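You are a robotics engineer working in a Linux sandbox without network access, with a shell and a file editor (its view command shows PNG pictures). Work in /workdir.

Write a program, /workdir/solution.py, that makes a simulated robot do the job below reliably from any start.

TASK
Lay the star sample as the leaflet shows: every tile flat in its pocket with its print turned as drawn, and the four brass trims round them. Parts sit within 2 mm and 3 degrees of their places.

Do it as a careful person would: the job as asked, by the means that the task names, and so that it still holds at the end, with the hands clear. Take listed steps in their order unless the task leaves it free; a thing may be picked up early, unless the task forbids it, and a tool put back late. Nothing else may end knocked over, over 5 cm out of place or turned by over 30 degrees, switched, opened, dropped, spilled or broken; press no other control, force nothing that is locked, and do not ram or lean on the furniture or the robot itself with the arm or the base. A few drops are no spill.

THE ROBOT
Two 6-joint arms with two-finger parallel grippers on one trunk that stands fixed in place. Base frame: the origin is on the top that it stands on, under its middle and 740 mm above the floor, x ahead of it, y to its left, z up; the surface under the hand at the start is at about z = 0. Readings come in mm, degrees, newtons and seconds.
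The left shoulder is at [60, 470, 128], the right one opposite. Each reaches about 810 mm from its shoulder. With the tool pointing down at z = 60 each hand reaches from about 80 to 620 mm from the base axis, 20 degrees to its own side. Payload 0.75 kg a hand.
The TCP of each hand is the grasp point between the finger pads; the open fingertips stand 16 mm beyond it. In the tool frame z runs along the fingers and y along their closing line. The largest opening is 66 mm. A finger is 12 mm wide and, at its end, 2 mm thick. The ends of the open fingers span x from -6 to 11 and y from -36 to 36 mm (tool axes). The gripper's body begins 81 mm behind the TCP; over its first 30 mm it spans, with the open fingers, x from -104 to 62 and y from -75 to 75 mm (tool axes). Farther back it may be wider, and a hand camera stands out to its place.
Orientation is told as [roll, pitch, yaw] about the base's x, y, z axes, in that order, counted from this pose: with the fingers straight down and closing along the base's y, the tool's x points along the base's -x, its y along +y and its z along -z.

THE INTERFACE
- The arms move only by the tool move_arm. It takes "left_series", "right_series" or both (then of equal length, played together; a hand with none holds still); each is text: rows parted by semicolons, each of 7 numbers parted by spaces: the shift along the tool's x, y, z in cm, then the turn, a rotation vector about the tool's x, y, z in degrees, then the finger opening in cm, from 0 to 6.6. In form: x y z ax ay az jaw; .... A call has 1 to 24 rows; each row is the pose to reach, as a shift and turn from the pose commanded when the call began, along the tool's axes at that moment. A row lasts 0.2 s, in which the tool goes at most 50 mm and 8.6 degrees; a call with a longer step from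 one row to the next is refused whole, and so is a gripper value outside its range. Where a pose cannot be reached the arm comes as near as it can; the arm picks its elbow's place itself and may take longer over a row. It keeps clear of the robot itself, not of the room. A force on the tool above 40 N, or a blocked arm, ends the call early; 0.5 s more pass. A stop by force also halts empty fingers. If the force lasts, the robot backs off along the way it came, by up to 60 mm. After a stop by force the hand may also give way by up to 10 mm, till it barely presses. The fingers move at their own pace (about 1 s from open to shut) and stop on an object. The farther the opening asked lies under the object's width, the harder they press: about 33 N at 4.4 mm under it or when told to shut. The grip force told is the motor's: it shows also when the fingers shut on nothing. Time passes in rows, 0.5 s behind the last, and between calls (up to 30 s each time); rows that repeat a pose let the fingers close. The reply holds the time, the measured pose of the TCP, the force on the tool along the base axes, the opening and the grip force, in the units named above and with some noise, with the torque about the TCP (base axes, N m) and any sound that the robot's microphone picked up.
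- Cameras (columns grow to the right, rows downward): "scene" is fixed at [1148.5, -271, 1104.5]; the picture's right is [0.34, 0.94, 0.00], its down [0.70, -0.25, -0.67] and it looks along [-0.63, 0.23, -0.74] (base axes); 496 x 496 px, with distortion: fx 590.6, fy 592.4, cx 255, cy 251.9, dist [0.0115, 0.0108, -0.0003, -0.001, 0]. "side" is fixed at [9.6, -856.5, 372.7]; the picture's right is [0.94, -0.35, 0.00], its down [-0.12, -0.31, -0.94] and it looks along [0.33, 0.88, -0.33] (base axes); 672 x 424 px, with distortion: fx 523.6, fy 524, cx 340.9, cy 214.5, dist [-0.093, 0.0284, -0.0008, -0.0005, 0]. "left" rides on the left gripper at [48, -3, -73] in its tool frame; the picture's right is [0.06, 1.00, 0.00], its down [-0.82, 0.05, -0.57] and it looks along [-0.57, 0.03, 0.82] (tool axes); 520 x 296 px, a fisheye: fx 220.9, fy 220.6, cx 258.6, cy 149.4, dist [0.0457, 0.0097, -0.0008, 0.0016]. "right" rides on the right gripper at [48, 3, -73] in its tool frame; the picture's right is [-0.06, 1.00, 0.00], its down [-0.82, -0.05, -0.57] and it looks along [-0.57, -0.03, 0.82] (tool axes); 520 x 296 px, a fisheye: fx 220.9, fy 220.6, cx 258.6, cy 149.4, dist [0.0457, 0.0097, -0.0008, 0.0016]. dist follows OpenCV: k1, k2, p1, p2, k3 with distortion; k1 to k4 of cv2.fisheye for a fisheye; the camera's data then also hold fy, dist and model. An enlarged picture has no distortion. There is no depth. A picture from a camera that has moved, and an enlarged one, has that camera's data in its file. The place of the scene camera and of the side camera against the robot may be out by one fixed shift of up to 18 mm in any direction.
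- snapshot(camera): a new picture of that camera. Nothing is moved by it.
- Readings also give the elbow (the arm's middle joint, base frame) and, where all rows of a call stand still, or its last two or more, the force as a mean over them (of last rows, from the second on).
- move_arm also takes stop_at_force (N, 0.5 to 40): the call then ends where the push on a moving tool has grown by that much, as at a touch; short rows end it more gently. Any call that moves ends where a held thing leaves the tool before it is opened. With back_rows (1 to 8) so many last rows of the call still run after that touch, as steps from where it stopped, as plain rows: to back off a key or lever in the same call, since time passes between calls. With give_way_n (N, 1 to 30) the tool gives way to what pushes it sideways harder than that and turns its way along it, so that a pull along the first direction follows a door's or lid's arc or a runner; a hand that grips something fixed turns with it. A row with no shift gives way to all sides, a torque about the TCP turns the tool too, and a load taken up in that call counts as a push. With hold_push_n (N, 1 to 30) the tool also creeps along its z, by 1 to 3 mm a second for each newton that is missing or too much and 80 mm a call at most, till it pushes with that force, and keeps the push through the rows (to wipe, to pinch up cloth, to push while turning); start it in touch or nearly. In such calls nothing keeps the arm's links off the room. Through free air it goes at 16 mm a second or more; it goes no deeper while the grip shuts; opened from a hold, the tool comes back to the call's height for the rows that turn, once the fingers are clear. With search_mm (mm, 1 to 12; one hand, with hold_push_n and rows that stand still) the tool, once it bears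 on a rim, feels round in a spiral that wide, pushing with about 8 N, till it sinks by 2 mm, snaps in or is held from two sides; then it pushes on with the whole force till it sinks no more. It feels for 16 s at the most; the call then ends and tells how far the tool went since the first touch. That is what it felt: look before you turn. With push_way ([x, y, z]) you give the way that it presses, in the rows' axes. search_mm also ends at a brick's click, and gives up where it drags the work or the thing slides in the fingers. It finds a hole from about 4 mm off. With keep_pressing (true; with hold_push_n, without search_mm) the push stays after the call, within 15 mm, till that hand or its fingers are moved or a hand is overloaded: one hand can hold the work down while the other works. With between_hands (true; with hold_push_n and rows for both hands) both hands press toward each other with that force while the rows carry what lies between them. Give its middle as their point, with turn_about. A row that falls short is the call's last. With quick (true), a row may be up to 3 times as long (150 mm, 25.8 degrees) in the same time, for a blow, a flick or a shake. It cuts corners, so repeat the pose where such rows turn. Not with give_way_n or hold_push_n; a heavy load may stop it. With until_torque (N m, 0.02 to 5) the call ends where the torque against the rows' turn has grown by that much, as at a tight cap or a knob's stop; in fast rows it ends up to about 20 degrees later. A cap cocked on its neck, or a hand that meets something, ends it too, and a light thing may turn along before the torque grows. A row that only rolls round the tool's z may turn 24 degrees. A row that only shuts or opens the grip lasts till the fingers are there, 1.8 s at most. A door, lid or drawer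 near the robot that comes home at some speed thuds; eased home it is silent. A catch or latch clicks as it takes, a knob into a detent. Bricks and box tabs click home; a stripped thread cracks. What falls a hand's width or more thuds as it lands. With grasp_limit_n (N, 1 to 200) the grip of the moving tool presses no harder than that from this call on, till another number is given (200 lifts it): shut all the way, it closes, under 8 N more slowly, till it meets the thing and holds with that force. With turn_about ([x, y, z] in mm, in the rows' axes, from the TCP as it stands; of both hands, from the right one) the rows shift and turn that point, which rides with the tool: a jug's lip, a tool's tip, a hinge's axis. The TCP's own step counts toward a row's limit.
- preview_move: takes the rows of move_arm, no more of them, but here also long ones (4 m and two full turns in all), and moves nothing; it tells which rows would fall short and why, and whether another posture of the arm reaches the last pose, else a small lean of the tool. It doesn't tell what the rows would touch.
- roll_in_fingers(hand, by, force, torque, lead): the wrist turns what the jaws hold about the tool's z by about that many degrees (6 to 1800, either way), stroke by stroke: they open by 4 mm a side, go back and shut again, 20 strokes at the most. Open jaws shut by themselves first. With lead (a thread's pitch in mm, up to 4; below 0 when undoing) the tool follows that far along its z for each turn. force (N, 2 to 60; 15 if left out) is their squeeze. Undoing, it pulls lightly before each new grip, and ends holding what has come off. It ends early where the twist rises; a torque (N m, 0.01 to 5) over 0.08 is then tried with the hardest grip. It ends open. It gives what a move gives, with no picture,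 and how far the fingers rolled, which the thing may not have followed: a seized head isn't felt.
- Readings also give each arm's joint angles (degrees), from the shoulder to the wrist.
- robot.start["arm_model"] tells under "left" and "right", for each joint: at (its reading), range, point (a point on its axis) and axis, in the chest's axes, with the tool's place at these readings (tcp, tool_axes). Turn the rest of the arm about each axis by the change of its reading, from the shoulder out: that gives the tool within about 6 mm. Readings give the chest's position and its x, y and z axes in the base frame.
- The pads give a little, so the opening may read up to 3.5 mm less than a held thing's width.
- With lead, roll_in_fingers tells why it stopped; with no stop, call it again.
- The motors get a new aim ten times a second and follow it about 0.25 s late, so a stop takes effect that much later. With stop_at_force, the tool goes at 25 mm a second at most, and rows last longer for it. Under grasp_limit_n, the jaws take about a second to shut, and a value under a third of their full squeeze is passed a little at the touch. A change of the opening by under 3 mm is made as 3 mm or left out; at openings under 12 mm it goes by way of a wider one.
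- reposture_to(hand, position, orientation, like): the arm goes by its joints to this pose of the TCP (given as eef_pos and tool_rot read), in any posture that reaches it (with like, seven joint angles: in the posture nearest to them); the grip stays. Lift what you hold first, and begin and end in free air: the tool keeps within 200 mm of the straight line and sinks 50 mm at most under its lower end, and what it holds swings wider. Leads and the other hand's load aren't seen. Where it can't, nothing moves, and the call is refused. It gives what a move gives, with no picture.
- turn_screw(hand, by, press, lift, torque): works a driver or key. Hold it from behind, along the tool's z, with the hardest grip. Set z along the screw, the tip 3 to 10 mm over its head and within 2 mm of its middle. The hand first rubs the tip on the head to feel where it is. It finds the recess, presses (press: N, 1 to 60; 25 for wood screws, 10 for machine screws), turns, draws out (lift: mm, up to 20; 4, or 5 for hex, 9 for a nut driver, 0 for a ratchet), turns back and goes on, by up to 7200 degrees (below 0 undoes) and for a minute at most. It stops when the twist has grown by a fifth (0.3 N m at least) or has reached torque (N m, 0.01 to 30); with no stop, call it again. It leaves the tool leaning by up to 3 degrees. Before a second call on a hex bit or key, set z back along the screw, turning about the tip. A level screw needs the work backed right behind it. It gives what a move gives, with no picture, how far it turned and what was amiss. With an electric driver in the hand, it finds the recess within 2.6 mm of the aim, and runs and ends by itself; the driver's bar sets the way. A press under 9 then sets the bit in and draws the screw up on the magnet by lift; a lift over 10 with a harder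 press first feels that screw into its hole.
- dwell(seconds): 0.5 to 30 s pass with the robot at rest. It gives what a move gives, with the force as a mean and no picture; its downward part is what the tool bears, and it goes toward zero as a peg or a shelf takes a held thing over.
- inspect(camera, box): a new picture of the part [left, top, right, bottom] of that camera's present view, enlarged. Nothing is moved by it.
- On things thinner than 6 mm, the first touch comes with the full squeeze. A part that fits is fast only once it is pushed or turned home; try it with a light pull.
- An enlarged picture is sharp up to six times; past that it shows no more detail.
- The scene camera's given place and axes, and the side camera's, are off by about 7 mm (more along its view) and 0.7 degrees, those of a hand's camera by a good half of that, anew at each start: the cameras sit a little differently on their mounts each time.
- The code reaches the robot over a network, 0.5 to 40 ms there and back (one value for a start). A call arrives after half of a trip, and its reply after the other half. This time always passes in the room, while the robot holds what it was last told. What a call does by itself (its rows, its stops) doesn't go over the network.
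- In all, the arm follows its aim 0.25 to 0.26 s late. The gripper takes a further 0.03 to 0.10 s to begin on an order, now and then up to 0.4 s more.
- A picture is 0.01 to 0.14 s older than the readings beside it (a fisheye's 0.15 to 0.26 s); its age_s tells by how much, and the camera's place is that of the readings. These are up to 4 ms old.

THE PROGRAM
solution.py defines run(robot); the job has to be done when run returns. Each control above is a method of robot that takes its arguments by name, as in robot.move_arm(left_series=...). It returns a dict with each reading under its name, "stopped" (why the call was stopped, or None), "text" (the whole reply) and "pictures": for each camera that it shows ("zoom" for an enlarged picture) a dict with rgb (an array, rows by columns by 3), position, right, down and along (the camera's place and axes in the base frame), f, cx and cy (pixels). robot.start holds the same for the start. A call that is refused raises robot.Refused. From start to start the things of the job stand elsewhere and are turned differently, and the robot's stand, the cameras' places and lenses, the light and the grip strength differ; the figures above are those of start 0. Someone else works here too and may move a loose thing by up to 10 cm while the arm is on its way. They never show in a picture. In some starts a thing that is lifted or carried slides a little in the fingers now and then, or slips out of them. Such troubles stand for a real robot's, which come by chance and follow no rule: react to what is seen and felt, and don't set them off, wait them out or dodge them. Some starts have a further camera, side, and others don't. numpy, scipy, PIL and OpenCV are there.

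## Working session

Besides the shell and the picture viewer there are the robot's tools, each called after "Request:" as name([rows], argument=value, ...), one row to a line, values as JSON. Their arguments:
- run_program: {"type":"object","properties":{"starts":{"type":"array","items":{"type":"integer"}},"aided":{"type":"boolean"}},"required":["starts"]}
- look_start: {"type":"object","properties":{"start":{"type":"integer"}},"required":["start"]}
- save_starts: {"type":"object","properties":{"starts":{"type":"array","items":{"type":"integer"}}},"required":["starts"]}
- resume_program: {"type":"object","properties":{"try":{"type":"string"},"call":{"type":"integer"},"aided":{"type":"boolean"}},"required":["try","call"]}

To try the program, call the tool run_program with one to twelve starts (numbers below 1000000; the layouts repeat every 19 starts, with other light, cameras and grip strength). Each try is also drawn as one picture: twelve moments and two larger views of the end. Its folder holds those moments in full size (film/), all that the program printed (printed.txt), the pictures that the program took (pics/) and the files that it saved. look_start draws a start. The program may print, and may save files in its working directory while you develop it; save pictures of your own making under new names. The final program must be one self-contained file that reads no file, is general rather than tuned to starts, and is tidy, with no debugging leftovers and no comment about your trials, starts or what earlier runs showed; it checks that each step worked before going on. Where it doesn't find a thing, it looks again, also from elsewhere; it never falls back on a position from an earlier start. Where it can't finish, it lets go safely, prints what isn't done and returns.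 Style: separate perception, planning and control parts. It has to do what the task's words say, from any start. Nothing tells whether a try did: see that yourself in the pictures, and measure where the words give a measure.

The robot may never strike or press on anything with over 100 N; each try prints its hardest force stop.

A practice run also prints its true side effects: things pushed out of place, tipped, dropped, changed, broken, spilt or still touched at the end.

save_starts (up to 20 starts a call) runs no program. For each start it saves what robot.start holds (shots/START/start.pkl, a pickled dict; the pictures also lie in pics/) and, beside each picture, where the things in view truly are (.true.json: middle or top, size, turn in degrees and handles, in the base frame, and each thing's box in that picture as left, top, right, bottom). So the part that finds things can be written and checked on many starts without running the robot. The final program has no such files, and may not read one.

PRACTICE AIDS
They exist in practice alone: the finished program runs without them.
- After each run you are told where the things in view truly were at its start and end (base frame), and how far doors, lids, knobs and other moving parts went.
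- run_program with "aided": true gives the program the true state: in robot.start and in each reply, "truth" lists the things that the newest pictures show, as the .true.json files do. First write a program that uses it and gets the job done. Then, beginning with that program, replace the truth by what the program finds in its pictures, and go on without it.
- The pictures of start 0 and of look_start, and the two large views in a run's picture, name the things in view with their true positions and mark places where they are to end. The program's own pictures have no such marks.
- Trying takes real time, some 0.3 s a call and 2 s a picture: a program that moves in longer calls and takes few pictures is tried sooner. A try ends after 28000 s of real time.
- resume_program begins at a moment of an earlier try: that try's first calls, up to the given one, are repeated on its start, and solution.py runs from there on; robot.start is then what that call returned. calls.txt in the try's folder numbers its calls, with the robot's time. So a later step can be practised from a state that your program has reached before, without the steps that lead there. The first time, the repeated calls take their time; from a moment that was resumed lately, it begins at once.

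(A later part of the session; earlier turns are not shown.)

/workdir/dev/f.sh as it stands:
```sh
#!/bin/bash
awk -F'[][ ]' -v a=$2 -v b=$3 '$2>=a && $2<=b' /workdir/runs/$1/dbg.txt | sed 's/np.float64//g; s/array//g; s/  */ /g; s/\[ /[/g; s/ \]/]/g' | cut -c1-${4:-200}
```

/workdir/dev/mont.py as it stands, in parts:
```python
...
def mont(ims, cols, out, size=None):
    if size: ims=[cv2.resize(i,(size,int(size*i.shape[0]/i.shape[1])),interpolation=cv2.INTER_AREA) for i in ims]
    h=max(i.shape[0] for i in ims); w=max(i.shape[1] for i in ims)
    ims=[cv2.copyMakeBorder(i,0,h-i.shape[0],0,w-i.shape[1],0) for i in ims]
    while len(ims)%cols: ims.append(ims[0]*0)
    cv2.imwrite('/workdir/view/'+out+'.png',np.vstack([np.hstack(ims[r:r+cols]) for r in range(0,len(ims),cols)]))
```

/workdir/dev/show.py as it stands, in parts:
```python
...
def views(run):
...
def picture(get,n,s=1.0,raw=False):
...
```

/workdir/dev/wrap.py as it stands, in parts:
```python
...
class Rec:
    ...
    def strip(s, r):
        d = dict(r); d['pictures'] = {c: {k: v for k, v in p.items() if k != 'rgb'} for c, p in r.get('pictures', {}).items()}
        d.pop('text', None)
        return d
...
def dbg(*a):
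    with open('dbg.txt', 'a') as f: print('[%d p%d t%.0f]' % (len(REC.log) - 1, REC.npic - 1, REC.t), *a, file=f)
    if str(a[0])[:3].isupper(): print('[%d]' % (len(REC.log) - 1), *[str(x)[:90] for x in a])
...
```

Request:
run_program(starts=[19,20,21,23,27,32])

```text
start 19: the program ran to its end; ended at 1401 s after 1016 calls; force stops 0; side effects: none; picture: runs/025_start19/film.png
truly, at the start (base frame, mm): tile setting grid middle [318.0, 17.0, 10.0], turned -90.0 degrees; point tile middle [237.0, 222.0, 18.0], turned 179.0 degrees; point tile middle [309.0, 221.0, 18.0], turned 0.0 degrees; point tile middle [381.0, 219.0, 18.0], turned 176.0 degrees; corner tile middle [453.0, 218.0, 18.0], turned 1.0 degrees; point tile middle [238.0, 300.0, 18.0], turned -91.0 degrees; centre tile middle [310.0, 299.0, 18.0], turned 91.0 degrees; centre tile middle [382.0, 297.0, 18.0], turned -177.0 degrees; centre tile middle [454.0, 296.0, 18.0], turned 87.0 degrees; point tile middle [232.0, -167.0, 18.0], turned -30.0 degrees; point tile middle [304.0, -192.0, 18.0], turned 89.0 degrees; corner tile middle [376.0, -192.0, 18.0], turned 178.0 degrees; corner tile middle [448.0, -192.0, 18.0], turned 92.0 degrees; centre tile middle [232.0, -270.0, 18.0], turned 177.0 degrees; point tile middle [304.0, -270.0, 18.0], turned 180.0 degrees; corner tile middle [376.0, -270.0, 18.0], turned 87.0 degrees
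truly, at the end (base frame, mm): tile setting grid middle [318.0, 17.0, 10.0], turned -90.0 degrees; point tile middle [398.0, 44.0, 20.0], turned -90.0 degrees; point tile middle [344.0, 97.0, 20.0], turned 91.0 degrees; point tile middle [239.0, 43.0, 20.0], turned -179.0 degrees; corner tile middle [397.0, 97.0, 20.0], turned 0.0 degrees; point tile middle [291.0, 96.0, 20.0], turned 1.0 degrees; centre tile middle [292.0, 44.0, 20.0], turned 90.0 degrees; centre tile middle [345.0, 43.0, 20.0], turned 0.0 degrees; centre tile middle [292.0, -9.0, 20.0], turned -179.0 degrees; point tile middle [398.0, -9.0, 20.0], turned 1.0 degrees; point tile middle [240.0, -10.0, 20.0], turned 90.0 degrees; corner tile middle [239.0, -64.0, 20.0], turned 1.0 degrees; corner tile middle [398.0, -62.0, 20.0], turned -180.0 degrees; centre tile middle [345.0, -9.0, 20.0], turned -90.0 degrees; point tile middle [293.0, -63.0, 20.0], turned -89.0 degrees; corner tile middle [238.0, 96.0, 20.0], turned -90.0 degrees
[514] NOT SEATED
[528] MISHAP the fingers did not close on the part as they should
Mishap: the fingers did not close on the part as they should
[535] FOUND ('trim', array([321.93, 132.75,  26.75]), 1, 0)
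[537] NOT SEATED
[556] MISHAP the fingers did not close on the part as they should
Mishap: the fingers did not close on the part as they should
[563] FOUND ('trim', array([321.95, 132.78,  26.69]), 1, 0)
[565] NOT SEATED
[579] MISHAP the fingers did not close on the part as they should
Mishap: the fingers did not close on the part as they should
[586] FOUND ('trim', array([324.45, 132.77,  31.27]), 1, 0)
[588] NOT SEATED
[619] MISHAP the hand has come down on something
Mishap: the hand has come down on something
[631] FOUND ('trim', array([322.17, 132.79,  26.8 ]), 1, 0)
[633] NOT SEATED
[668] MISHAP the hand has come down on something
Mishap: the hand has come down on something
[680] FOUND ('trim', array([322.25, 132.61,  27.02]), 1, 0)
[682] NOT SEATED
[762] NOT SEATED
[800] NOT SEATED
[836] MISHAP the hand has come down on something
Mishap: the hand has come down on something
[848] FOUND ('trim', array([208.91,   9.7 ,  33.77]), 91, 0)
[851] NOT SEATED
[868] MISHAP the fingers did not close on the part as they should
Mishap: the fingers did not close on the part as they should
[875] FOUND ('trim', array([208.91,   9.83,  33.74]), 91, 0)
[878] NOT SEATED
[930] NOT SEATED
[1010] DOUBT the corner tile of step 5 at (79, -80) mm from the grid's middle
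The sample is laid.
cpu 93 s, sim 1401 s, calls 1017, pictures 432

start 20: the program ran to its end; ended at 1015 s after 741 calls; force stops 0; side effects: none; picture: runs/025_start20/film.png
truly, at the start (base frame, mm): tile setting grid middle [317.0, 12.0, 10.0], turned -84.0 degrees; point tile middle [235.0, 223.0, 18.0], turned -180.0 degrees; point tile middle [307.0, 223.0, 18.0], turned 1.0 degrees; point tile middle [379.0, 223.0, 18.0], turned 177.0 degrees; corner tile middle [451.0, 224.0, 18.0], turned 2.0 degrees; point tile middle [234.0, 301.0, 18.0], turned -90.0 degrees; centre tile middle [306.0, 301.0, 18.0], turned 93.0 degrees; centre tile middle [378.0, 301.0, 18.0], turned -176.0 degrees; centre tile middle [450.0, 302.0, 18.0], turned 88.0 degrees; point tile middle [232.0, -192.0, 18.0], turned 0.0 degrees; point tile middle [304.0, -192.0, 18.0], turned 89.0 degrees; corner tile middle [376.0, -192.0, 18.0], turned 178.0 degrees; corner tile middle [448.0, -192.0, 18.0], turned 92.0 degrees; centre tile middle [232.0, -270.0, 18.0], turned 177.0 degrees; point tile middle [304.0, -270.0, 18.0], turned 180.0 degrees; corner tile middle [376.0, -270.0, 18.0], turned 87.0 degrees
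truly, at the end (base frame, mm): tile setting grid middle [317.0, 12.0, 10.0], turned -84.0 degrees; point tile middle [235.0, 30.0, 20.0], turned -174.0 degrees; point tile middle [393.0, 47.0, 20.0], turned -84.0 degrees; point tile middle [334.0, 94.0, 20.0], turned 96.0 degrees; corner tile middle [387.0, 100.0, 20.0], turned 6.0 degrees; point tile middle [282.0, 88.0, 20.0], turned 6.0 degrees; centre tile middle [287.0, 35.0, 20.0], turned 96.0 degrees; centre tile middle [340.0, 42.0, 20.0], turned 6.0 degrees; centre tile middle [346.0, -11.0, 20.0], turned -84.0 degrees; point tile middle [299.0, -70.0, 20.0], turned -84.0 degrees; point tile middle [240.0, -23.0, 20.0], turned 95.0 degrees; corner tile middle [229.0, 83.0, 20.0], turned 96.0 degrees; corner tile middle [404.0, -58.0, 20.0], turned -85.0 degrees; centre tile middle [293.0, -17.0, 20.0], turned -174.0 degrees; point tile middle [351.0, -65.0, 20.0], turned -174.0 degrees; corner tile middle [246.0, -75.0, 20.0], turned 97.0 degrees
[427] STAND UP right [ 381.04 -418.03    5.89] 180 18 7.0 to [148.81  19.92   0.  ]
[539] NOT SEATED
[577] MISHAP the hand has come down on something
Mishap: the hand has come down on something
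[589] FOUND ('trim', array([325.5 , -95.61,  24.01]), -173, 0)
[592] NOT SEATED
[654] MISHAP the grid is not where it was
Mishap: the grid is not where it was
[668] FOUND ('trim', array([336.37, 370.95,  20.71]), 1, 0)
The sample is laid.
cpu 56 s, sim 1016 s, calls 742, pictures 314

start 21: the program ran to its end; ended at 833 s after 592 calls; force stops 0; side effects: none; picture: runs/025_start21/film.png
truly, at the start (base frame, mm): tile setting grid middle [307.0, 6.0, 10.0], turned -91.0 degrees; point tile middle [236.0, 225.0, 18.0], turned -180.0 degrees; point tile middle [308.0, 225.0, 18.0], turned 1.0 degrees; point tile middle [380.0, 225.0, 18.0], turned 177.0 degrees; corner tile middle [452.0, 225.0, 18.0], turned 2.0 degrees; point tile middle [236.0, 303.0, 18.0], turned -90.0 degrees; centre tile middle [308.0, 303.0, 18.0], turned 93.0 degrees; centre tile middle [380.0, 303.0, 18.0], turned -176.0 degrees; centre tile middle [452.0, 303.0, 18.0], turned 88.0 degrees; point tile middle [232.0, -192.0, 18.0], turned 0.0 degrees; point tile middle [304.0, -192.0, 18.0], turned 89.0 degrees; corner tile middle [376.0, -192.0, 18.0], turned 178.0 degrees; corner tile middle [448.0, -192.0, 18.0], turned 92.0 degrees; centre tile middle [232.0, -270.0, 18.0], turned 177.0 degrees; point tile middle [304.0, -270.0, 18.0], turned 180.0 degrees; corner tile middle [376.0, -270.0, 18.0], turned 87.0 degrees
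truly, at the end (base frame, mm): tile setting grid middle [307.0, 6.0, 10.0], turned -91.0 degrees; point tile middle [283.0, 86.0, 20.0], turned -1.0 degrees; point tile middle [387.0, 30.0, 20.0], turned -91.0 degrees; point tile middle [335.0, 85.0, 20.0], turned 89.0 degrees; corner tile middle [389.0, 84.0, 20.0], turned -1.0 degrees; point tile middle [228.0, 35.0, 20.0], turned 179.0 degrees; centre tile middle [334.0, 32.0, 20.0], turned -2.0 degrees; centre tile middle [280.0, -20.0, 20.0], turned 178.0 degrees; centre tile middle [281.0, 33.0, 20.0], turned 88.0 degrees; point tile middle [279.0, -73.0, 20.0], turned -91.0 degrees; point tile middle [227.0, -19.0, 20.0], turned 88.0 degrees; corner tile middle [385.0, -76.0, 20.0], turned 179.0 degrees; corner tile middle [229.0, 88.0, 20.0], turned -92.0 degrees; centre tile middle [333.0, -21.0, 20.0], turned -91.0 degrees; point tile middle [332.0, -75.0, 20.0], turned 178.0 degrees; corner tile middle [226.0, -72.0, 20.0], turned -91.0 degrees
[89] MISHAP a centre part is not where it was
Mishap: a centre part is not where it was
[95] FOUND ('centre', array([322.65, 325.14,  18.11]), 3, 1)
The sample is laid.
cpu 35 s, sim 833 s, calls 593, pictures 252

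start 23: the program ran to its end; ended at 1751 s after 1269 calls; force stops 0; side effects: none; picture: runs/025_start23/film.png
truly, at the start (base frame, mm): tile setting grid middle [335.0, -40.0, 10.0], turned -90.0 degrees; point tile middle [230.0, 146.0, 18.0], turned 51.0 degrees; point tile middle [304.0, 162.0, 18.0], turned 1.0 degrees; point tile middle [376.0, 162.0, 18.0], turned 177.0 degrees; corner tile middle [448.0, 162.0, 18.0], turned 2.0 degrees; point tile middle [232.0, 240.0, 18.0], turned -90.0 degrees; centre tile middle [304.0, 240.0, 18.0], turned 93.0 degrees; centre tile middle [376.0, 240.0, 18.0], turned -176.0 degrees; centre tile middle [448.0, 240.0, 18.0], turned 88.0 degrees; point tile middle [232.0, -242.0, 18.0], turned 0.0 degrees; point tile middle [304.0, -242.0, 18.0], turned 89.0 degrees; corner tile middle [376.0, -242.0, 18.0], turned 178.0 degrees; corner tile middle [448.0, -242.0, 18.0], turned 92.0 degrees; centre tile middle [232.0, -320.0, 18.0], turned 177.0 degrees; point tile middle [304.0, -320.0, 18.0], turned 180.0 degrees; corner tile middle [376.0, -320.0, 18.0], turned 87.0 degrees
truly, at the end (base frame, mm): tile setting grid middle [335.0, -40.0, 10.0], turned -90.0 degrees; point tile middle [256.0, -13.0, 20.0], turned 180.0 degrees; point tile middle [414.0, -14.0, 20.0], turned -90.0 degrees; point tile middle [362.0, 39.0, 20.0], turned 90.0 degrees; corner tile middle [415.0, 39.0, 20.0], turned 0.0 degrees; point tile middle [308.0, 39.0, 20.0], turned 0.0 degrees; centre tile middle [362.0, -14.0, 20.0], turned 0.0 degrees; centre tile middle [309.0, -13.0, 20.0], turned 90.0 degrees; centre tile middle [309.0, -67.0, 20.0], turned 180.0 degrees; point tile middle [255.0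, -67.0, 20.0], turned 90.0 degrees; point tile middle [415.0, -66.0, 20.0], turned 0.0 degrees; corner tile middle [255.0, -119.0, 20.0], turned 0.0 degrees; corner tile middle [414.0, -119.0, 20.0], turned 0.0 degrees; centre tile middle [361.0, -67.0, 20.0], turned -90.0 degrees; point tile middle [309.0, -119.0, 20.0], turned -90.0 degrees; corner tile middle [256.0, 39.0, 20.0], turned -90.0 degrees

[718] MISHAP the hand has come down on something
Mishap: the hand has come down on something
[730] FOUND ('trim', array([332.  ,  73.82,  30.46]), -1, 0)
[733] NOT SEATED
[779] MISHAP the hand has come down on something
Mishap: the hand has come down on something
[791] FOUND ('trim', array([331.72,  73.99,  30.73]), -1, 0)
[794] NOT SEATED
[837] NOT SEATED
[888] NOT SEATED
[914] SLID [ 0.73 -0.48  1.75 -0.1   2.04  0.3 ]
[921] MISHAP the hand has come down on something
Mishap: the hand has come down on something
[934] FOUND ('trim', array([331.2 ,  73.56,  34.33]), 0, 0)
[937] NOT SEATED
[962] MISHAP the fingers did not close on the part as they should
Mishap: the fingers did not close on the part as they should
[970] FOUND ('trim', array([334.76,  73.8 ,  28.32]), -1, 0)
[973] NOT SEATED
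[988] MISHAP the fingers did not close on the part as they should
Mishap: the fingers did not close on the part as they should
[995] FOUND ('trim', array([331.31,  73.45,  34.4 ]), 0, 0)
[998] NOT SEATED
[1015] MISHAP the fingers did not close on the part as they should
Mishap: the fingers did not close on the part as they should
[1022] FOUND ('trim', array([332.02,  73.62,  33.17]), 0, 0)
[1025] NOT SEATED
[1042] MISHAP the fingers did not close on the part as they should
Mishap: the fingers did not close on the part as they should
[1049] FOUND ('trim', array([335.09,  73.77,  28.38]), 0, 0)
[1052] NOT SEATED
[1081] SLID [ 0.85  0.25  2.42  0.07  2.36 -0.46]
[1111] MISHAP the hand does not settle
Mishap: the hand does not settle
[1123] FOUND ('trim', array([334.74,  73.9 ,  28.38]), 0, 0)
[1126] NOT SEATED
[1154] SLID [ 1.03 -0.34  2.21 -0.09  2.05  0.31]
[1186] MISHAP the hand does not settle
Mishap: the hand does not settle
[1200] FOUND ('trim', array([332.68,  74.16,  31.71]), 180, 0)
[1212] MISHAP the fingers did not close on the part as they should
Mishap: the fingers did not close on the part as they should
[1219] FOUND ('trim', array([331.26,  73.75,  34.36]), 0, 0)
[1222] NOT SEATED
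[1237] MISHAP the fingers did not close on the part as they should
Mishap: the fingers did not close on the part as they should
[1244] FOUND ('trim', array([331.18,  73.95,  34.37]), 0, 0)
[1247] NOT SEATED
[1263] MISHAP the fingers did not close on the part as they should
Mishap: the fingers did not close on the part as they should
Giving up: too many tries have failed
Not done: the trim of step 6 at (0, 114) mm from the grid's middle
cpu 132 s, sim 1750 s, calls 1270, pictures 534

start 27: the program ran to its end; ended at 988 s after 712 calls; force stops 0; side effects: none; picture: runs/025_start27/film.png
truly, at the start (base frame, mm): tile setting grid middle [311.0, 5.0, 10.0], turned -89.0 degrees; point tile middle [226.0, 200.0, 18.0], turned -58.0 degrees; point tile middle [304.0, 212.0, 18.0], turned 1.0 degrees; point tile middle [376.0, 212.0, 18.0], turned 177.0 degrees; corner tile middle [448.0, 212.0, 18.0], turned 2.0 degrees; point tile middle [232.0, 290.0, 18.0], turned -90.0 degrees; centre tile middle [304.0, 290.0, 18.0], turned 93.0 degrees; centre tile middle [376.0, 290.0, 18.0], turned -176.0 degrees; centre tile middle [448.0, 290.0, 18.0], turned 88.0 degrees; point tile middle [232.0, -192.0, 18.0], turned 0.0 degrees; point tile middle [304.0, -192.0, 18.0], turned 89.0 degrees; corner tile middle [376.0, -192.0, 18.0], turned 178.0 degrees; corner tile middle [448.0, -192.0, 18.0], turned 92.0 degrees; centre tile middle [218.0, -268.0, 18.0], turned 171.0 degrees; point tile middle [304.0, -270.0, 18.0], turned 180.0 degrees; corner tile middle [376.0, -270.0, 18.0], turned 87.0 degrees
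truly, at the end (base frame, mm): tile setting grid middle [311.0, 5.0, 10.0], turned -89.0 degrees; point tile middle [335.0, 85.0, 20.0], turned 91.0 degrees; point tile middle [390.0, 33.0, 20.0], turned -89.0 degrees; point tile middle [283.0, 83.0, 20.0], turned 1.0 degrees; corner tile middle [388.0, 86.0, 20.0], turned 2.0 degrees; point tile middle [231.0, 30.0, 20.0], turned -179.0 degrees; centre tile middle [285.0, -22.0, 20.0], turned -179.0 degrees; centre tile middle [284.0, 30.0, 20.0], turned 91.0 degrees; centre tile middle [336.0, 32.0, 20.0], turned 1.0 degrees; point tile middle [390.0, -20.0, 20.0], turned 1.0 degrees; point tile middle [286.0, -75.0, 20.0], turned -89.0 degrees; corner tile middle [392.0, -73.0, 20.0], turned -178.0 degrees; corner tile middle [233.0, -76.0, 20.0], turned 1.0 degrees; centre tile middle [337.0, -21.0, 20.0], turned -89.0 degrees; point tile middle [232.0, -23.0, 20.0], turned 92.0 degrees; corner tile middle [229.0, 83.0, 20.0], turned 1.0 degrees
[513] NOT SEATED
[546] NOT SEATED
[587] MISHAP a trim part is not where it was
Mishap: a trim part is not where it was
[599] FOUND ('trim', array([ 352.8 , -240.02,   20.38]), -177, 0)
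[663] NOT SEATED
The sample is laid.
cpu 50 s, sim 988 s, calls 713, pictures 309

start 32: the program ran to its end; ended at 872 s after 631 calls; force stops 0; side effects: none; picture: runs/025_start32/film.png
truly, at the start (base frame, mm): tile setting grid middle [254.0, 59.0, 10.0], turned 173.0 degrees; point tile middle [232.0, 262.0, 18.0], turned -180.0 degrees; point tile middle [304.0, 262.0, 18.0], turned 1.0 degrees; point tile middle [376.0, 262.0, 18.0], turned 177.0 degrees; corner tile middle [448.0, 262.0, 18.0], turned 2.0 degrees; point tile middle [232.0, 340.0, 18.0], turned -90.0 degrees; centre tile middle [304.0, 340.0, 18.0], turned 93.0 degrees; centre tile middle [376.0, 340.0, 18.0], turned -176.0 degrees; centre tile middle [448.0, 340.0, 18.0], turned 88.0 degrees; point tile middle [232.0, -142.0, 18.0], turned 0.0 degrees; point tile middle [304.0, -142.0, 18.0], turned 89.0 degrees; corner tile middle [376.0, -142.0, 18.0], turned 178.0 degrees; corner tile middle [448.0, -142.0, 18.0], turned 92.0 degrees; centre tile middle [232.0, -220.0, 18.0], turned 177.0 degrees; point tile middle [304.0, -220.0, 18.0], turned 180.0 degrees; corner tile middle [376.0, -220.0, 18.0], turned 87.0 degrees
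truly, at the end (base frame, mm): tile setting grid middle [254.0, 59.0, 10.0], turned 173.0 degrees; point tile middle [178.0, 94.0, 20.0], turned 173.0 degrees; point tile middle [237.0, 141.0, 20.0], turned -7.0 degrees; point tile middle [336.0, 76.0, 20.0], turned -96.0 degrees; corner tile middle [343.0, 129.0, 20.0], turned -7.0 degrees; point tile middle [289.0, 135.0, 20.0], turned 83.0 degrees; centre tile middle [284.0, 82.0, 20.0], turned -7.0 degrees; centre tile middle [231.0, 89.0, 20.0], turned 83.0 degrees; centre tile middle [277.0, 30.0, 20.0], turned -97.0 degrees; point tile middle [218.0, -17.0, 20.0], turned -97.0 degrees; point tile middle [329.0, 23.0, 20.0], turned -7.0 degrees; corner tile middle [166.0, -11.0, 20.0], turned -7.0 degrees; corner tile middle [184.0, 148.0, 20.0], turned 173.0 degrees; centre tile middle [224.0, 36.0, 20.0], turned 173.0 degrees; point tile middle [172.0, 42.0, 20.0], turned 83.0 degrees; corner tile middle [324.0, -29.0, 20.0], turned 83.0 degrees
[136] SLID [ 0.37  0.16  3.79  0.08 -0.7   0.1 ]
[240] MISHAP stopped in row 10 (right hand): the held thing left the tool; the commanded pose is now th
Mishap: stopped in row 10 (right hand): the held thing left the tool; the commanded pose is now the measured one
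[246] FOUND ('point', array([268.69, -33.64,  25.74]), 165, 1)
[306] MISHAP stopped in row 7 (left hand): the held thing left the tool; the commanded pose is now the 
Mishap: stopped in row 7 (left hand): the held thing left the tool; the commanded pose is now the measured one
[311] FOUND ('point', array([228.61, 334.76,  19.76]), -90, 1)
[319] MISHAP stopped in row 8 (left hand): the held thing left the tool; the commanded pose is now the 
Mishap: stopped in row 8 (left hand): the held thing left the tool; the commanded pose is now the measured one
[324] FOUND ('point', array([228.57, 334.46,  19.89]), -90, 1)
[428] MISHAP the part cannot be made out in the fingers
Mishap: the part cannot be made out in the fingers
[439] FOUND ('corner', array([ 441.25, -144.08,   19.  ]), 2, 0)
The sample is laid.
cpu 39 s, sim 872 s, calls 632, pictures 262
```

```bash
cd /workdir/dev; cat > tr.sh <<'EOF'
#!/bin/bash
# per trim try: grasp, last misses, misfit
for r in "$@"; do echo == $r; awk '/the trim of step/{on=1; print $1,$4,$10,$11,$(NF-10),$(NF-9),$(NF-8),$(NF-7),$(NF-6),$(NF-3); n=0; next} on&&/miss/{last=$0; n++} on&&/gripped/{g=$0; n=0} on&&/misfit|MISHAP/{sub(/.*gripped/,"",g); sub(/\].*/,"",g); sub(/.*miss/,"",last); sub(/seen.*/,"",last); sub(/grid.*/,""); $1=$2=$3=""; print "    grip" g, "n=" n, last, $0; on=0}' /workdir/runs/$r/dbg.txt | sed 's/  */ /g; s/\[ /[/g; s/ \]/]/g' | paste - - | cut -c1-220 | head -${N:-8}; done
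EOF
chmod +x tr.sh; ./tr.sh 025_start19 025_start20 025_start21 025_start23 025_start27 025_start32
```

```text
== 025_start19
[444 left at (114, yaw 180 lean 18 gap 0	 grip 11.3 [-0.75 -0. 29.2 n=9 [0.03 -0.11 -0.68 0.1 0.23 -0.03] held 0.93 misfit [0.6 0.54] [-0.22 0.14 0.37 -0. 0.14 0.18]
[483 left at (0, yaw 180 lean 0 gap 0	 grip 11.3 [3.26 0. 27.45 n=7 [0.4 -0.11 -0.77 -0.73 0.08 -0.08] held 0.99 misfit [inf inf] [0.27 0.03 -0.12 -0. -0.22 -0.06]
[518 left at (0, yaw 0 lean 0 gap 0	 grip 2.0 [2.39 -0. 29.05 n=0 [0.29 1.42 -1.04 -0.23 -0.44 -0.43] part 0.80 MISHAP the fingers did not close on the part as they should
[541 left at (0, yaw 180 lean 0 gap 0	 grip 2.0 [2.87 -0. 29.43 n=0 [-0.56 0.74 -1.31 -0.94 -0.13 -0.06] part 0.76 MISHAP the fingers did not close on the part as they should
[569 left at (0, yaw 0 lean 10 gap 0	 grip 2.0 [0.18 -0. 28.67 n=0 [-0.1 -0.6 0.15 -0.72 -0.58 0.2] part 0.69 MISHAP the fingers did not close on the part as they should
[592 left at (0, yaw 0 lean 18 gap 0	 grip 11.3 [-1.34 -0. 28.77 n=7 [-0.27 0.13 -3.19 0.98 -0.26 -0.09] held 0.98 MISHAP the hand has come down on something
[637 left at (0, yaw 180 lean 18 gap 0	 grip 11.2 [-1.65 0. 29.14 n=10 [0.42 -0.62 -3.6 -1. 0.1 -0.15] held 0.98 MISHAP the hand has come down on something
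[686 left at (0, yaw 0 lean 0 gap 25	 grip 11.3 [27.63 -0. 28.77 n=13 [0.53 -0.38 0.42 -0.46 -0.07 0.19] held 0.96 misfit [0.48 1.27] [-0.21 0.66 0.07 -0. 0.29 -0.36]
== 025_start20
[469 right at (-114, yaw 0 lean 0 gap 0	 grip 11.0 [1.98 0. 28.38 n=9 [-0.31 0.39 -0.52 0.76 -0.19 0.03] held 0.99 misfit [0.54 0.67] [0.05 -0.53 -0.64 -0. -0.13 0.18]
[506 right at (-0, yaw 180 lean 0 gap 0	 grip 11.0 [2.31 0. 28.53 n=9 [0.18 0.09 -0.47 -0.81 -0.17 0.09] held 0.99 misfit [inf inf] [0.48 -0.03 -0.23 0. -0.54 0.27]
[544 right at (-0, yaw 180 lean 0 gap 0	 grip 11.0 [3.06 0. 29. n=8 [-0.31 -0.74 -4.09 -0.79 0.04 -0.14] held 0.99 MISHAP the hand has come down on something
[597 right at (-0, yaw 0 lean 0 gap 0	 grip 11.0 [1.4 -0. 30.91 n=7 [0.16 0.55 -0.51 0.69 -0.23 -0.14] held 0.99 misfit [0.84 0.42] [-0.31 -0.19 0.29 0. 0.41 -0.17]
[630 left at (0, yaw 0 lean 0 gap 0	 grip 11.0 [2.44 -0. 27.91 n=5 [-0.06 -0.27 -4.34 -0.48 -0.16 -0.05] held 0.99 MISHAP the
[668 left at (0, yaw 0 lean 10 gap 0	 grip 11.0 [0.8 0. 28.9 n=8 [-0. -0.23 -0.99 0.99 -0.01 0.03] held 0.94 misfit [0.4 0.26] [0.06 -0.04 0.12 -0. -0.32 0.17]
[699 left at (114, yaw 180 lean 18 gap 0	 grip 11.0 [-1.35 -0. 28.65 n=8 [-0.2 -0.18 -0.72 -0.94 0.35 0.02] held 0.97 misfit [0.04 0.33] [0. 0.07 0.02 -0. 0.03 -0.11]
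== 025_start21
[421 left at (0, yaw 0 lean 0 gap 0	 grip 11.0 [2.67 0. 28.69 n=8 [0.17 -0.56 -0.57 0.67 -0.51 -0.06] held 0.99 misfit [0.71 0.4] [0.23 -0.08 0.2 -0. -0.38 0.22]
[452 left at (114, yaw 180 lean 18 gap 0	 grip 11.0 [-2.7 0. 29.51 n=14 [-1.08 -0.52 1.09 1.16 0.09 0.36] held 0.98 misfit [2.1 0.46] [-0.76 -0.59 0.71 0. 1.02 0.3]
[500 right at (-114, yaw 180 lean 0 gap 0	 grip 11.0 [2.02 0. 28.17 n=13 [0.4 0.56 -0.2 -0.75 -0.07 0.07] held 0.73 misfit [1.41 0.23] [0.57 -0.23 -0.41 -0. -0.65 0.13]
[546 right at (-0, yaw 180 lean 0 gap 0	 grip 11.0 [3.8 -0. 28.22 n=8 [0.01 0.02 -0.67 -0.9 0.05 0.26] held 0.97 misfit [0.18 0.51] [-0. -0.29 0.2 0.01 0.08 -0.1]
== 025_start23
[424 left at (-114, yaw 0 lean 10 gap 0	 grip 11.2 [0.28 -0. 28.27 n=17 [-0.41 -0.1 -0.26 1.25 0.59 0.04] held 0.99 misfit [0.25 0.35] [0.15 0.11 0.02 -0. -0.09 -0.1]
[479 right at (-0, yaw 180 lean 0 gap 0	 grip 11.2 [2.36 -0. 28.61 n=9 [0.25 0.06 -0.4 -0.74 -0.52 0.05] held 0.99 misfit [1.77 0.49] [0.69 0.03 0.5 0. -0.96 0.41]
[512 right at (114, yaw 0 lean 10 gap -25	 grip 11.2 [-23.29 -0. 23.99 n=11 [-0.83 0.61 -0.8 1.14 -0.26 -0.06] held 0.80 misfit [inf inf] [0.43 0.67 -0.22 -0. -0.3 -1.4]
[556 right at (114, yaw 180 lean -18 gap 45	 grip 11.2 [-37.03 0. 43.33 n=13 [0.1 -0.03 -0.43 0.21 -0.06 -0.26] held 0.84 misfit [1.5 0.86] [-0.58 0.39 0.45 0. 0.58 0.34]
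[605 left at (0, yaw 0 lean 0 gap 0	 grip 11.2 [2.88 -0. 28.51 n=9 [-0.44 0.52 -1.19 -0.31 -0.27 0.03] held 0.98 misfit [0.4 2.7] [0.01 2.26 -0.6 -0. 0.07 -0.16]
[647 left at (0, yaw 0 lean 10 gap 0	 grip 11.2 [0.25 0. 29.54 n=13 [-0.38 -0.41 -0.44 1.04 0.03 0.19] held 0.96 misfit [inf inf] [-0. 0.12 -0.04 -0. 0.16 0.53]
[693 left at (0, yaw 0 lean 0 gap 0	 grip 11.2 [3.12 0. 29.09 n=7 [-0.27 1.23 -3.15 0.28 0.21 0.15] held 0.68 MISHAP the hand has come down on something
[740 left at (0, yaw 0 lean 10 gap 0	 grip 11.2 [0.11 0. 30.3 n=10 [-0.3 0.59 -3.74 0.98 0.62 0.32] held 0.84 MISHAP the hand has come down on something
== 025_start27
[438 left at (114, yaw 180 lean 18 gap 0	 grip 11.1 [-0.88 -0. 29.6 n=12 [-0.58 0.45 -0.27 0.18 -0.33 -0.09] held 0.98 misfit [0.37 0.33] [-0.11 0.05 0.27 0. 0.1 0.13]
[483 left at (0, yaw 0 lean 0 gap 0	 grip 11.1 [2.78 -0. 28.28 n=7 [0.26 0.28 -0.86 0.54 -0.33 -0.07] held 0.96 misfit [0.49 3.11] [-0.14 2.28 -0.5 -0. 0.09 -0.36]
[517 left at (0, yaw 0 lean 10 gap 0	 grip 11.1 [0.52 0. 29.52 n=6 [-0.12 0.02 -0.34 0.77 0.09 0.06] held 0.95 misfit [inf inf] [0.79 0.11 0.42 -0. -1.04 0.55]
[550 left at (0, yaw 0 lean 0 gap 0	 grip 11.1 [2.83 -0. 30.68 n=7 [0.24 0.06 -0.78 -0.69 -0.09 0.02] held 0.95 misfit [0.58 0.94] [0.19 -0.12 -0.15 -0. -0.39 0.51]
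[583 right at (-114, yaw 0 lean 0 gap 0	 grip 11.1 [2.83 -0. 30.68 n=0 [0.24 0.06 -0.78 -0.69 -0.09 0.02] held 0.95 MISHAP a trim part is not where it was
[599 right at (-0, yaw 180 lean 0 gap 0	 grip 11.1 [3.09 0. 28.76 n=7 [-0.23 0.32 -0.65 -0.74 -0.15 0.03] held 0.95 misfit [0.8 0.52] [0.28 -0.01 0.22 0. -0.48 0.33]
[628 right at (-114, yaw 0 lean 0 gap -25	 grip 11.1 [-22.04 -0. 28.47 n=10 [-0.55 -0.08 -1.21 1.09 -0.15 0.05] held 0.92 misfit [inf inf] [0.03 0.8 -0.18 -0. -0.47 -2.15]
[668 right at (-114, yaw 0 lean 0 gap 0	 grip 11.1 [2.86 0. 29.68 n=9 [-0.29 -0.01 -0.93 0.68 0.16 0.03] held 0.96 misfit [0.11 0.75] [0. 0.7 0. -0. -0.11 0.01]
== 025_start32
[469 left at (114, yaw 0 lean 0 gap 0	 grip 11.1 [2.93 -0. 28.59 n=11 [0.42 0.14 -0.71 0.41 -0.6 0.02] held 0.82 misfit [0.67 0.21] [-0.22 -0.05 0.44 0. 0.24 0.02]
[508 left at (0, yaw 0 lean 0 gap -25	 grip 11.1 [-22.26 0. 28.04 n=13 [-0.44 0.12 -0.48 0.27 0.15 0.22] held 0.99 misfit [0.13 0.42] [0.06 0.23 0.03 -0. -0.04 -0.1]
[552 right at (-0, yaw 0 lean 0 gap 0	 grip 11.1 [2.43 0. 27.32 n=6 [-0.3 0.06 -0.85 0.57 0.12 -0.08] held 0.99 misfit [0.64 0.33] [-0.31 0.06 -0.05 -0. 0.34 0.04]
[581 right at (-114, yaw 0 lean 0 gap 0	 grip 11.1 [2.8 -0. 27.09 n=12 [0.58 -0.25 -0.12 0.24 0.45 0.03] held 0.90 misfit [0.24 0.35] [0. 0.14 0.13 -0. 0.2 -0.02]
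```

```bash
cd /workdir/dev; ./f.sh 025_start19 484 530 170
```

```text
[486 p204 t693] end part 0.99 seen [1.97 -1.78 0.27 0.14 0.66 -0.28] -> [1.33 -1.43 0.18] z 6.9 tilt 1.6
[488 p205 t695] above part 0.98 seen [0.72 -0.87 1.01 -0.43 -1.99 -0.19] -> [0.58 -0.64 1.74] z 11.2 tilt 0.3
[490 p206 t697] miss [1.44 0.52 -11.65 0.2 -0.17 0.02] part 0.98 seen [0.01 -0.12 -0.36 -0.01 -0.03 0.06] -> [-0.02 -0.09 -0.14] z 11.0 tilt 0.3
[492 p207 t699] miss [-0.84 -0.29 0.56 0. -0.68 0.09] part 0.91 seen [-0. -0.01 -0.33 0.05 0.21 -0.12] -> [0.05 -0.02 -0.05] z 11.0 tilt 0.3
[493 p207 t700] gripped 11.3 [3.26 0. 27.45] [0.79 0.5 0.94 0.4 0.51 0.6] [2.1 0.7 0.3]
[495 p208 t703] lifted held 0.95 seen [-0.23 0.31 0.36 0.02 -0.11 -0.11] -> [-0.03 0.26 0.06 -0.03]
[498 p209 t710] over held 0.99 seen [-0.07 -0.21 0.18 0.01 -0.14 -0.23] -> [-0.02 -0.16 -0.01 -0.04] grid 0.86 [0.97 0.16 -0.42 -0.27]
[500 p210 t712] miss [1.62 -0.63 -14. -0.29 -0.19 0.] held 0.99 seen [-0.01 -0.26 0.1 -0.02 -0.11 -0.23] -> [-0.02 -0.21 -0.01 -0.04] grid 0.79 [0.24 -0.48 0.02 0.09]
[502 p211 t714] miss [-1.74 2.68 0.13 0.05 0.18 -0.16] held 0.99 seen [-0.05 -0.27 0.14 -0.03 -0.15 -0.19] -> [-0.03 -0.23 -0.01 -0.05] grid 0.76 [-0.53 0.68 0.27 0.11]
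[504 p212 t716] miss [-0.28 0.28 0.04 -0.53 -0.27 0.21] held 0.99 seen [-0.08 -0.27 0.2 -0.04 -0.2 -0.16] -> [-0.04 -0.23 -0.01 -0.07] grid 0.72 [-0.01 -0.2 -0.11 -0.04]
[505 p213 t716] miss [-0.19 3.73 -2.5 -0.5 -0.3 0.22] held 0.99 seen [-0.07 -0.27 0.19 -0.04 -0.19 -0.17] -> [-0.04 -0.22 -0.01 -0.07] grid 0.71 [0.1 0.05 0.05 -0.01]
[507 p214 t717] miss [-0.55 0.65 -0.07 -0.75 0.23 -0.06] held 0.99 seen [-0.08 -0.26 0.2 -0.04 -0.2 -0.17] -> [-0.04 -0.22 -0.01 -0.07] grid 0.79 [-0.09 -0.02 0.21 -0.03]
[508 p215 t717] miss [-0.56 1.05 -4.33 -0.71 0.22 -0.07] held 0.99 seen [-0.09 -0.26 0.22 -0.04 -0.21 -0.17] -> [-0.04 -0.22 -0.01 -0.07] grid 0.79 [-0.01 0. 0.1 0.01]
[510 p216 t718] miss [0.4 -0.11 -0.77 -0.73 0.08 -0.08] held 0.99 seen [-0.06 -0.28 -0.01 -0.04 -0.12 -0.18] -> [-0.03 -0.23 -0.06 -0.06] grid 0.72 [0.14 -0.06 -0.18 0.01
[514 p217 t726] misfit [inf inf] [0.27 0.03 -0.12 -0. -0.22 -0.06] grid 0.98 [0.06 -0.16 -0.08 0.01]
[514 p217 t726] NOT SEATED
[518 p219 t731] study [321.28 132.83] 6961/0.71/1/0 6948/0.69/1/0 6761/0.82/0/0 6516/0.62/0/-0 5630/0.43/1/24 5448/0.55/1/-24 (([324.28, 132.76, 31.21]), (1.2), ([0., 0.,
[518 p219 t731] left the trim of step 6 at (0, 114) mm from the grid's middle from [324.3 132.76 22.21] yaw 0 lean 0 gap 7.0 shift 0 slot yaw 1
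[520 p220 t736] end part 1.00 seen [-3.06 0.09 -3.44 0.02 -0.92 0.02] -> [-2.67 -0.02 -0.66] z 16.4 tilt 2.5
[522 p221 t739] above part 0.90 seen [0.02 -0.12 -0.3 0.01 -0.07 -0.3] -> [-0.09 -0.12 -0.03] z 16.4 tilt 2.5
[524 p222 t741] miss [0.17 -0.84 -11.65 -0.02 -0.04 0.04] part 0.85 seen [0.01 0. -0.14 0.01 -0.21 -0.1] -> [-0.01 -0.01 -0.02] z 16.3 tilt 2.5
[526 p223 t743] miss [0.29 1.42 -1.04 -0.23 -0.44 -0.43] part 0.80 seen [0.01 -0.36 -0.25 0.02 0.04 -0.44] -> [-0.07 -0.25 -0.18] z 16.3 tilt 2.4
[527 p223 t744] gripped 2.0 [2.39 -0. 29.05] [0.86 0.5 1.3 0.4 0.96 0.6] [1.3 -0.4 -0.5]
[528 p223 t746] MISHAP the fingers did not close on the part as they should
```

```bash
cd /workdir/dev; cat show.py multi.py; python3 multi.py 025_start19:217,r217,r219 025_start27:r213,213
```

```text
from lib import *
def views(run):
    run=run if os.path.isdir(run) else glob.glob('/workdir/runs/'+run)[0]
    log=pickle.load(open(run+'/log.pkl','rb')); fs=sorted(glob.glob(run+'/pics/*_zoom.png'),key=lambda f:int(os.path.basename(f).split('_')[0])); F=pickle.load(open(run+'/fits.pkl','rb'))
    ps=[r['pictures']['zoom'] for n,k,r,t in log if n=='inspect']
    def get(n,which=-1,before=False):
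        p=dict(ps[n]); p['rgb']=cv2.imread(fs[n])[:,:,::-1]; f=[x for x in F if x['n']==n and not(x['things'] and x['things'][0][0]=='fingers')]
        if not f: return View(p,np.eye(4),np.eye(4),66),[]
        return View(p,f[which]['mount'],f[which]['before' if before else 'tool'],f[which]['opening'],f[which]['white']),[x for x in f if x['things']]
    return get,len(ps)
def picture(get,n,s=1.0,raw=False):
    v,f=get(n); im=draw(v,{},s)
    for x in ([] if raw else f[-2:] if len(f)<6 else f):
        v.tool=x['tool']
        for kind,P,c,e in x['things']:
            t=Thing(kind,P); sh=t.shape; Q=carry(P,sh.point); sight=unit(v.camera[:3,3]-Q)@P[:3,:3]; use=((sh.first*sight).sum(1)>sh.grazing)!=((sh.second*sight).sum(1)>sh.grazing); use&=v.in_camera(Q)[:,2]>10
            col=dict(centre=(0,0,255),point=(0,255,0),corner=(255,0,255),trim=(255,255,0),grid=(0,255,255)).get(kind)
            for a in v.project(Q[use]):
                if np.abs(a).max()<2000: cv2.circle(im,tuple((((a+.5)*s-.5)*16).astype(int)),10,col,-1,cv2.LINE_AA,4)
    cv2.putText(im,str(n),(5,20),0,0.7,(0,0,255),2); return im
if __name__=='__main__':
    get,N=views(sys.argv[1]); ns=sys.argv[2:]
    mont([picture(get,int(n.strip('r')),raw='r' in n) for n in ns],min(len(ns),3 if len(ns)!=4 else 2),'a')
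from show import *
ims=[]
for a in sys.argv[1:]:
    run,ns=a.split(':'); get,N=views(run)
    ims+=[picture(get,int(n.strip('r')),raw='r' in n) for n in ns.split(',')]
mont(ims,min(len(ims),3 if len(ims)!=4 else 2),'a')
```

```bash
cd /workdir/runs; grep -n "misfit" 025_start27/dbg.txt | tail -7 | cut -c1-60;  grep -n "misfit" 025_start23/dbg.txt | sed -n '17,30p' | cut -c1-60; grep -n "misfit" 025_start20/dbg.txt | tail -7 | cut -c1-60; grep -n "misfit" 025_start19/dbg.txt | sed -n '17,40p' | cut -c1-60
```

```text
228:[483 p203 t679]    misfit [0.37 0.33] [-0.11  0.05  0.27
244:[513 p217 t717]    misfit [0.49 3.11] [-0.14  2.28 -0.5 
262:[546 p233 t756]    misfit [inf inf] [ 0.79  0.11  0.42 -
282:[583 p251 t796]    misfit [0.58 0.94] [ 0.19 -0.12 -0.15
303:[628 p270 t870]    misfit [0.8  0.52] [ 0.28 -0.01  0.22
322:[663 p287 t910]    misfit [inf inf] [ 0.03  0.8  -0.18 -
343:[703 p306 t957]    misfit [0.11 0.75] [ 0.    0.7   0.  
225:[479 p200 t673]    misfit [0.25 0.35] [ 0.15  0.11  0.02
243:[512 p216 t710]    misfit [1.77 0.49] [ 0.69  0.03  0.5 
263:[552 p234 t763]    misfit [inf inf] [ 0.43  0.67 -0.22 -
290:[605 p259 t826]    misfit [1.5  0.86] [-0.58  0.39  0.45
309:[642 p276 t869]    misfit [0.4 2.7] [ 0.01  2.26 -0.6  -
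333:[688 p298 t922]    misfit [inf inf] [-0.    0.12 -0.04 -
356:[733 p316 t986]    misfit [inf inf] [-3.03  1.41  7.18  
387:[794 p342 t1059]    misfit [inf inf] [-3.13  1.38  6.96 
409:[837 p362 t1114]    misfit [inf inf] [-0.    0.23 -0.08 
435:[888 p386 t1174]    misfit [inf inf] [ 0.   -0.11  0.03 
460:[937 p405 t1251]    misfit [inf inf] [-4.21  0.72 10.9  
476:[973 p418 t1314]    misfit [inf inf] [ 0.05  1.28  3.91 
488:[998 p427 t1358]    misfit [inf inf] [-4.14  0.66 10.94 
501:[1025 p437 t1405]    misfit [inf inf] [-3.48  0.33  9.79
195:[408 p172 t540]    misfit [1.1  0.47] [ 0.69  0.07 -0.29
236:[506 p211 t702]    misfit [0.54 0.67] [ 0.05 -0.53 -0.64
254:[539 p227 t736]    misfit [inf inf] [ 0.48 -0.03 -0.23  
281:[592 p249 t802]    misfit [inf inf] [ 1.59  0.29  1.01 -
300:[630 p266 t852]    misfit [0.84 0.42] [-0.31 -0.19  0.29
336:[699 p296 t939]    misfit [0.4  0.26] [ 0.06 -0.04  0.12
353:[733 p311 t986]    misfit [0.04 0.33] [ 0.    0.07  0.02
228:[483 p203 t685]    misfit [0.6  0.54] [-0.22  0.14  0.37
244:[514 p217 t726]    misfit [inf inf] [ 0.27  0.03 -0.12 -
256:[537 p226 t759]    misfit [4.08 1.37] [ 1.99  1.7   3.2 
270:[565 p237 t796]    misfit [4.09 1.41] [ 1.99  1.76  3.3 
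282:[588 p246 t828]    misfit [inf inf] [ 4.69  2.13  7.55 -
306:[633 p265 t881]    misfit [4.46 1.  ] [ 2.23  1.73  3.39
332:[682 p286 t936]    misfit [4.47 1.12] [ 2.31  1.49  3.39
357:[729 p309 t983]    misfit [0.48 1.27] [-0.21  0.66  0.07
374:[762 p324 t1024]    misfit [inf inf] [ 0.39  1.8  -0.39 
393:[800 p341 t1080]    misfit [0.38 2.02] [ 0.   -0.6   0.2
418:[851 p361 t1153]    misfit [12.34  1.25] [-5.91  1.84 10
430:[878 p370 t1204]    misfit [12.08  1.33] [-5.87  2.03 10
457:[930 p395 t1258]    misfit [inf inf] [-0.96 -0.39  0.69 
476:[966 p412 t1302]    misfit [0.23 0.45] [ 0.06  0.32 -0.1
493:[998 p427 t1341]    misfit [0.02 0.4 ] [-0.    0.26 -0.0
498:[1013 p431 t1391]    misfit [0.16 0.23] [ 0.11  0.18  0.
```

```bash
cd /workdir/dev; python3 multi.py 025_start19:217,r217,r219 025_start27:r217,217,r287
```

```text
(no output)
```

View /workdir/view/a.png

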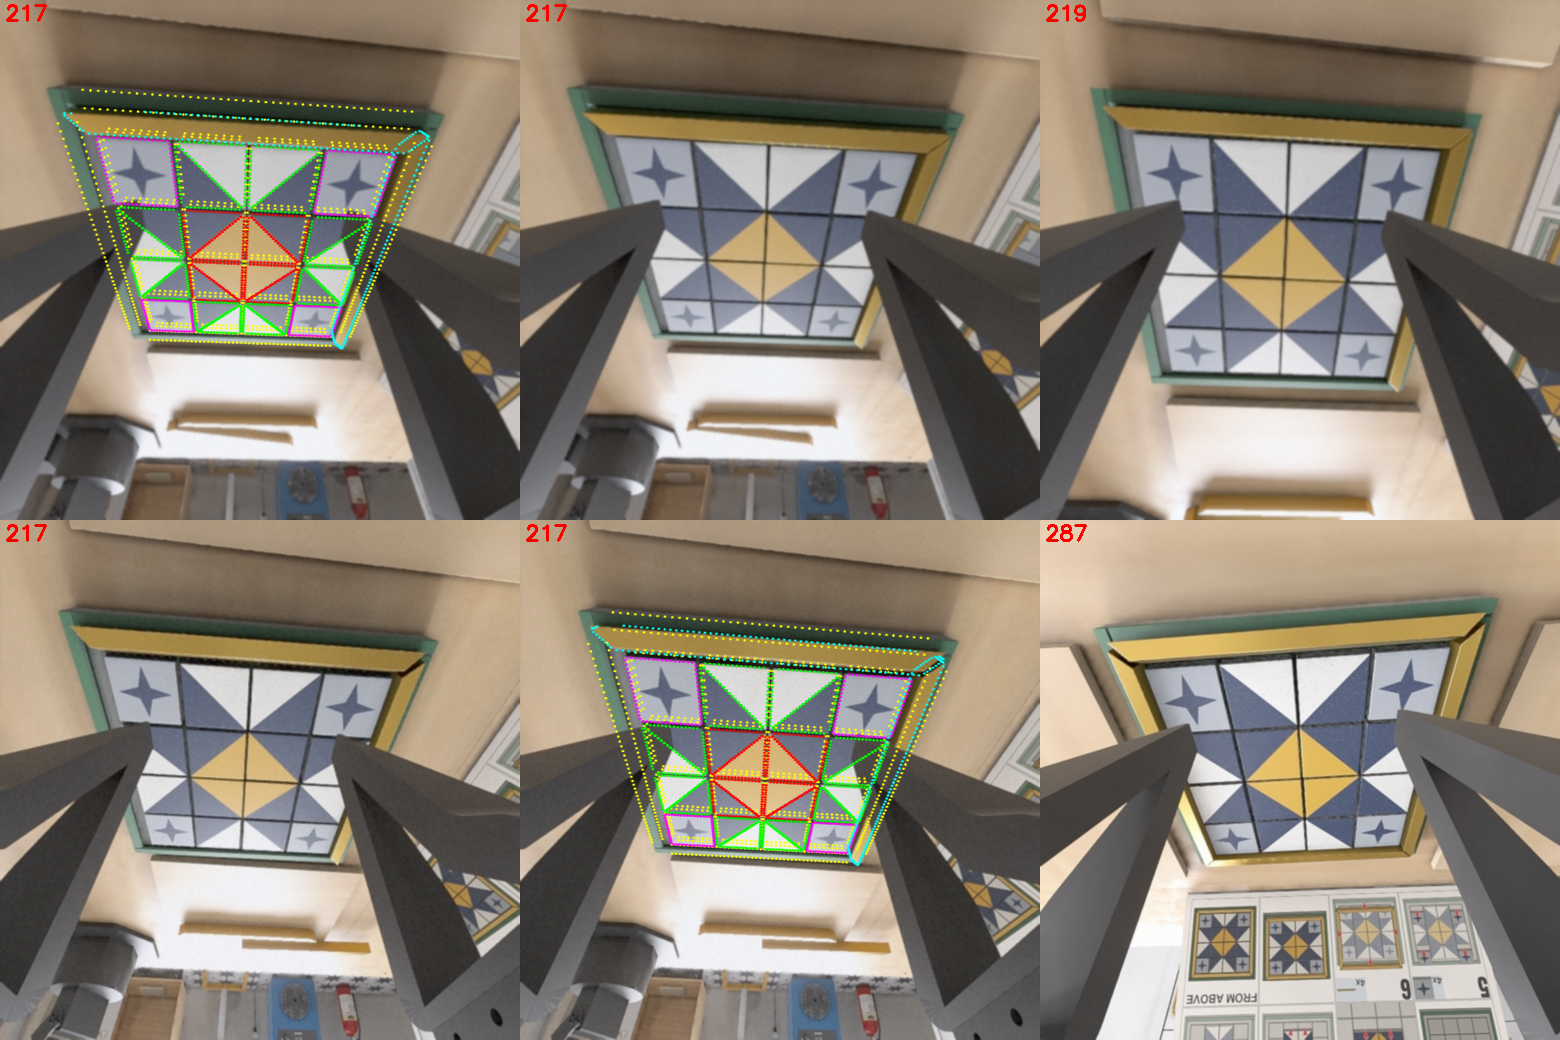

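```bash
cd /workdir/dev; cat > crop.py <<'EOF'
from show import *
# crop.py RUN:n,n x0 y0 x1 y1 scale cols
a=sys.argv[1:]; specs=[x for x in a if ':' in x]; x0,y0,x1,y1,s,cols=[float(x) for x in a if ':' not in x]; ims=[]
for sp in specs:
    run,ns=sp.split(':'); get,N=views(run)
    for n in ns.split(','):
        im=picture(get,int(n.strip('r')),s,raw='r' in n)[int(y0*s):int(y1*s),int(x0*s):int(x1*s)].copy(); cv2.putText(im,run[4:]+' '+n,(5,20),0,0.6,(0,0,255),2); ims.append(im)
mont(ims,int(cols),'a')
EOF
python3 crop.py 025_start19:r217,r219,r226,r309 025_start27:r217,r233,r251 025_start23:r276 30 60 490 190 1.7 2
```

```text
(no output)
```

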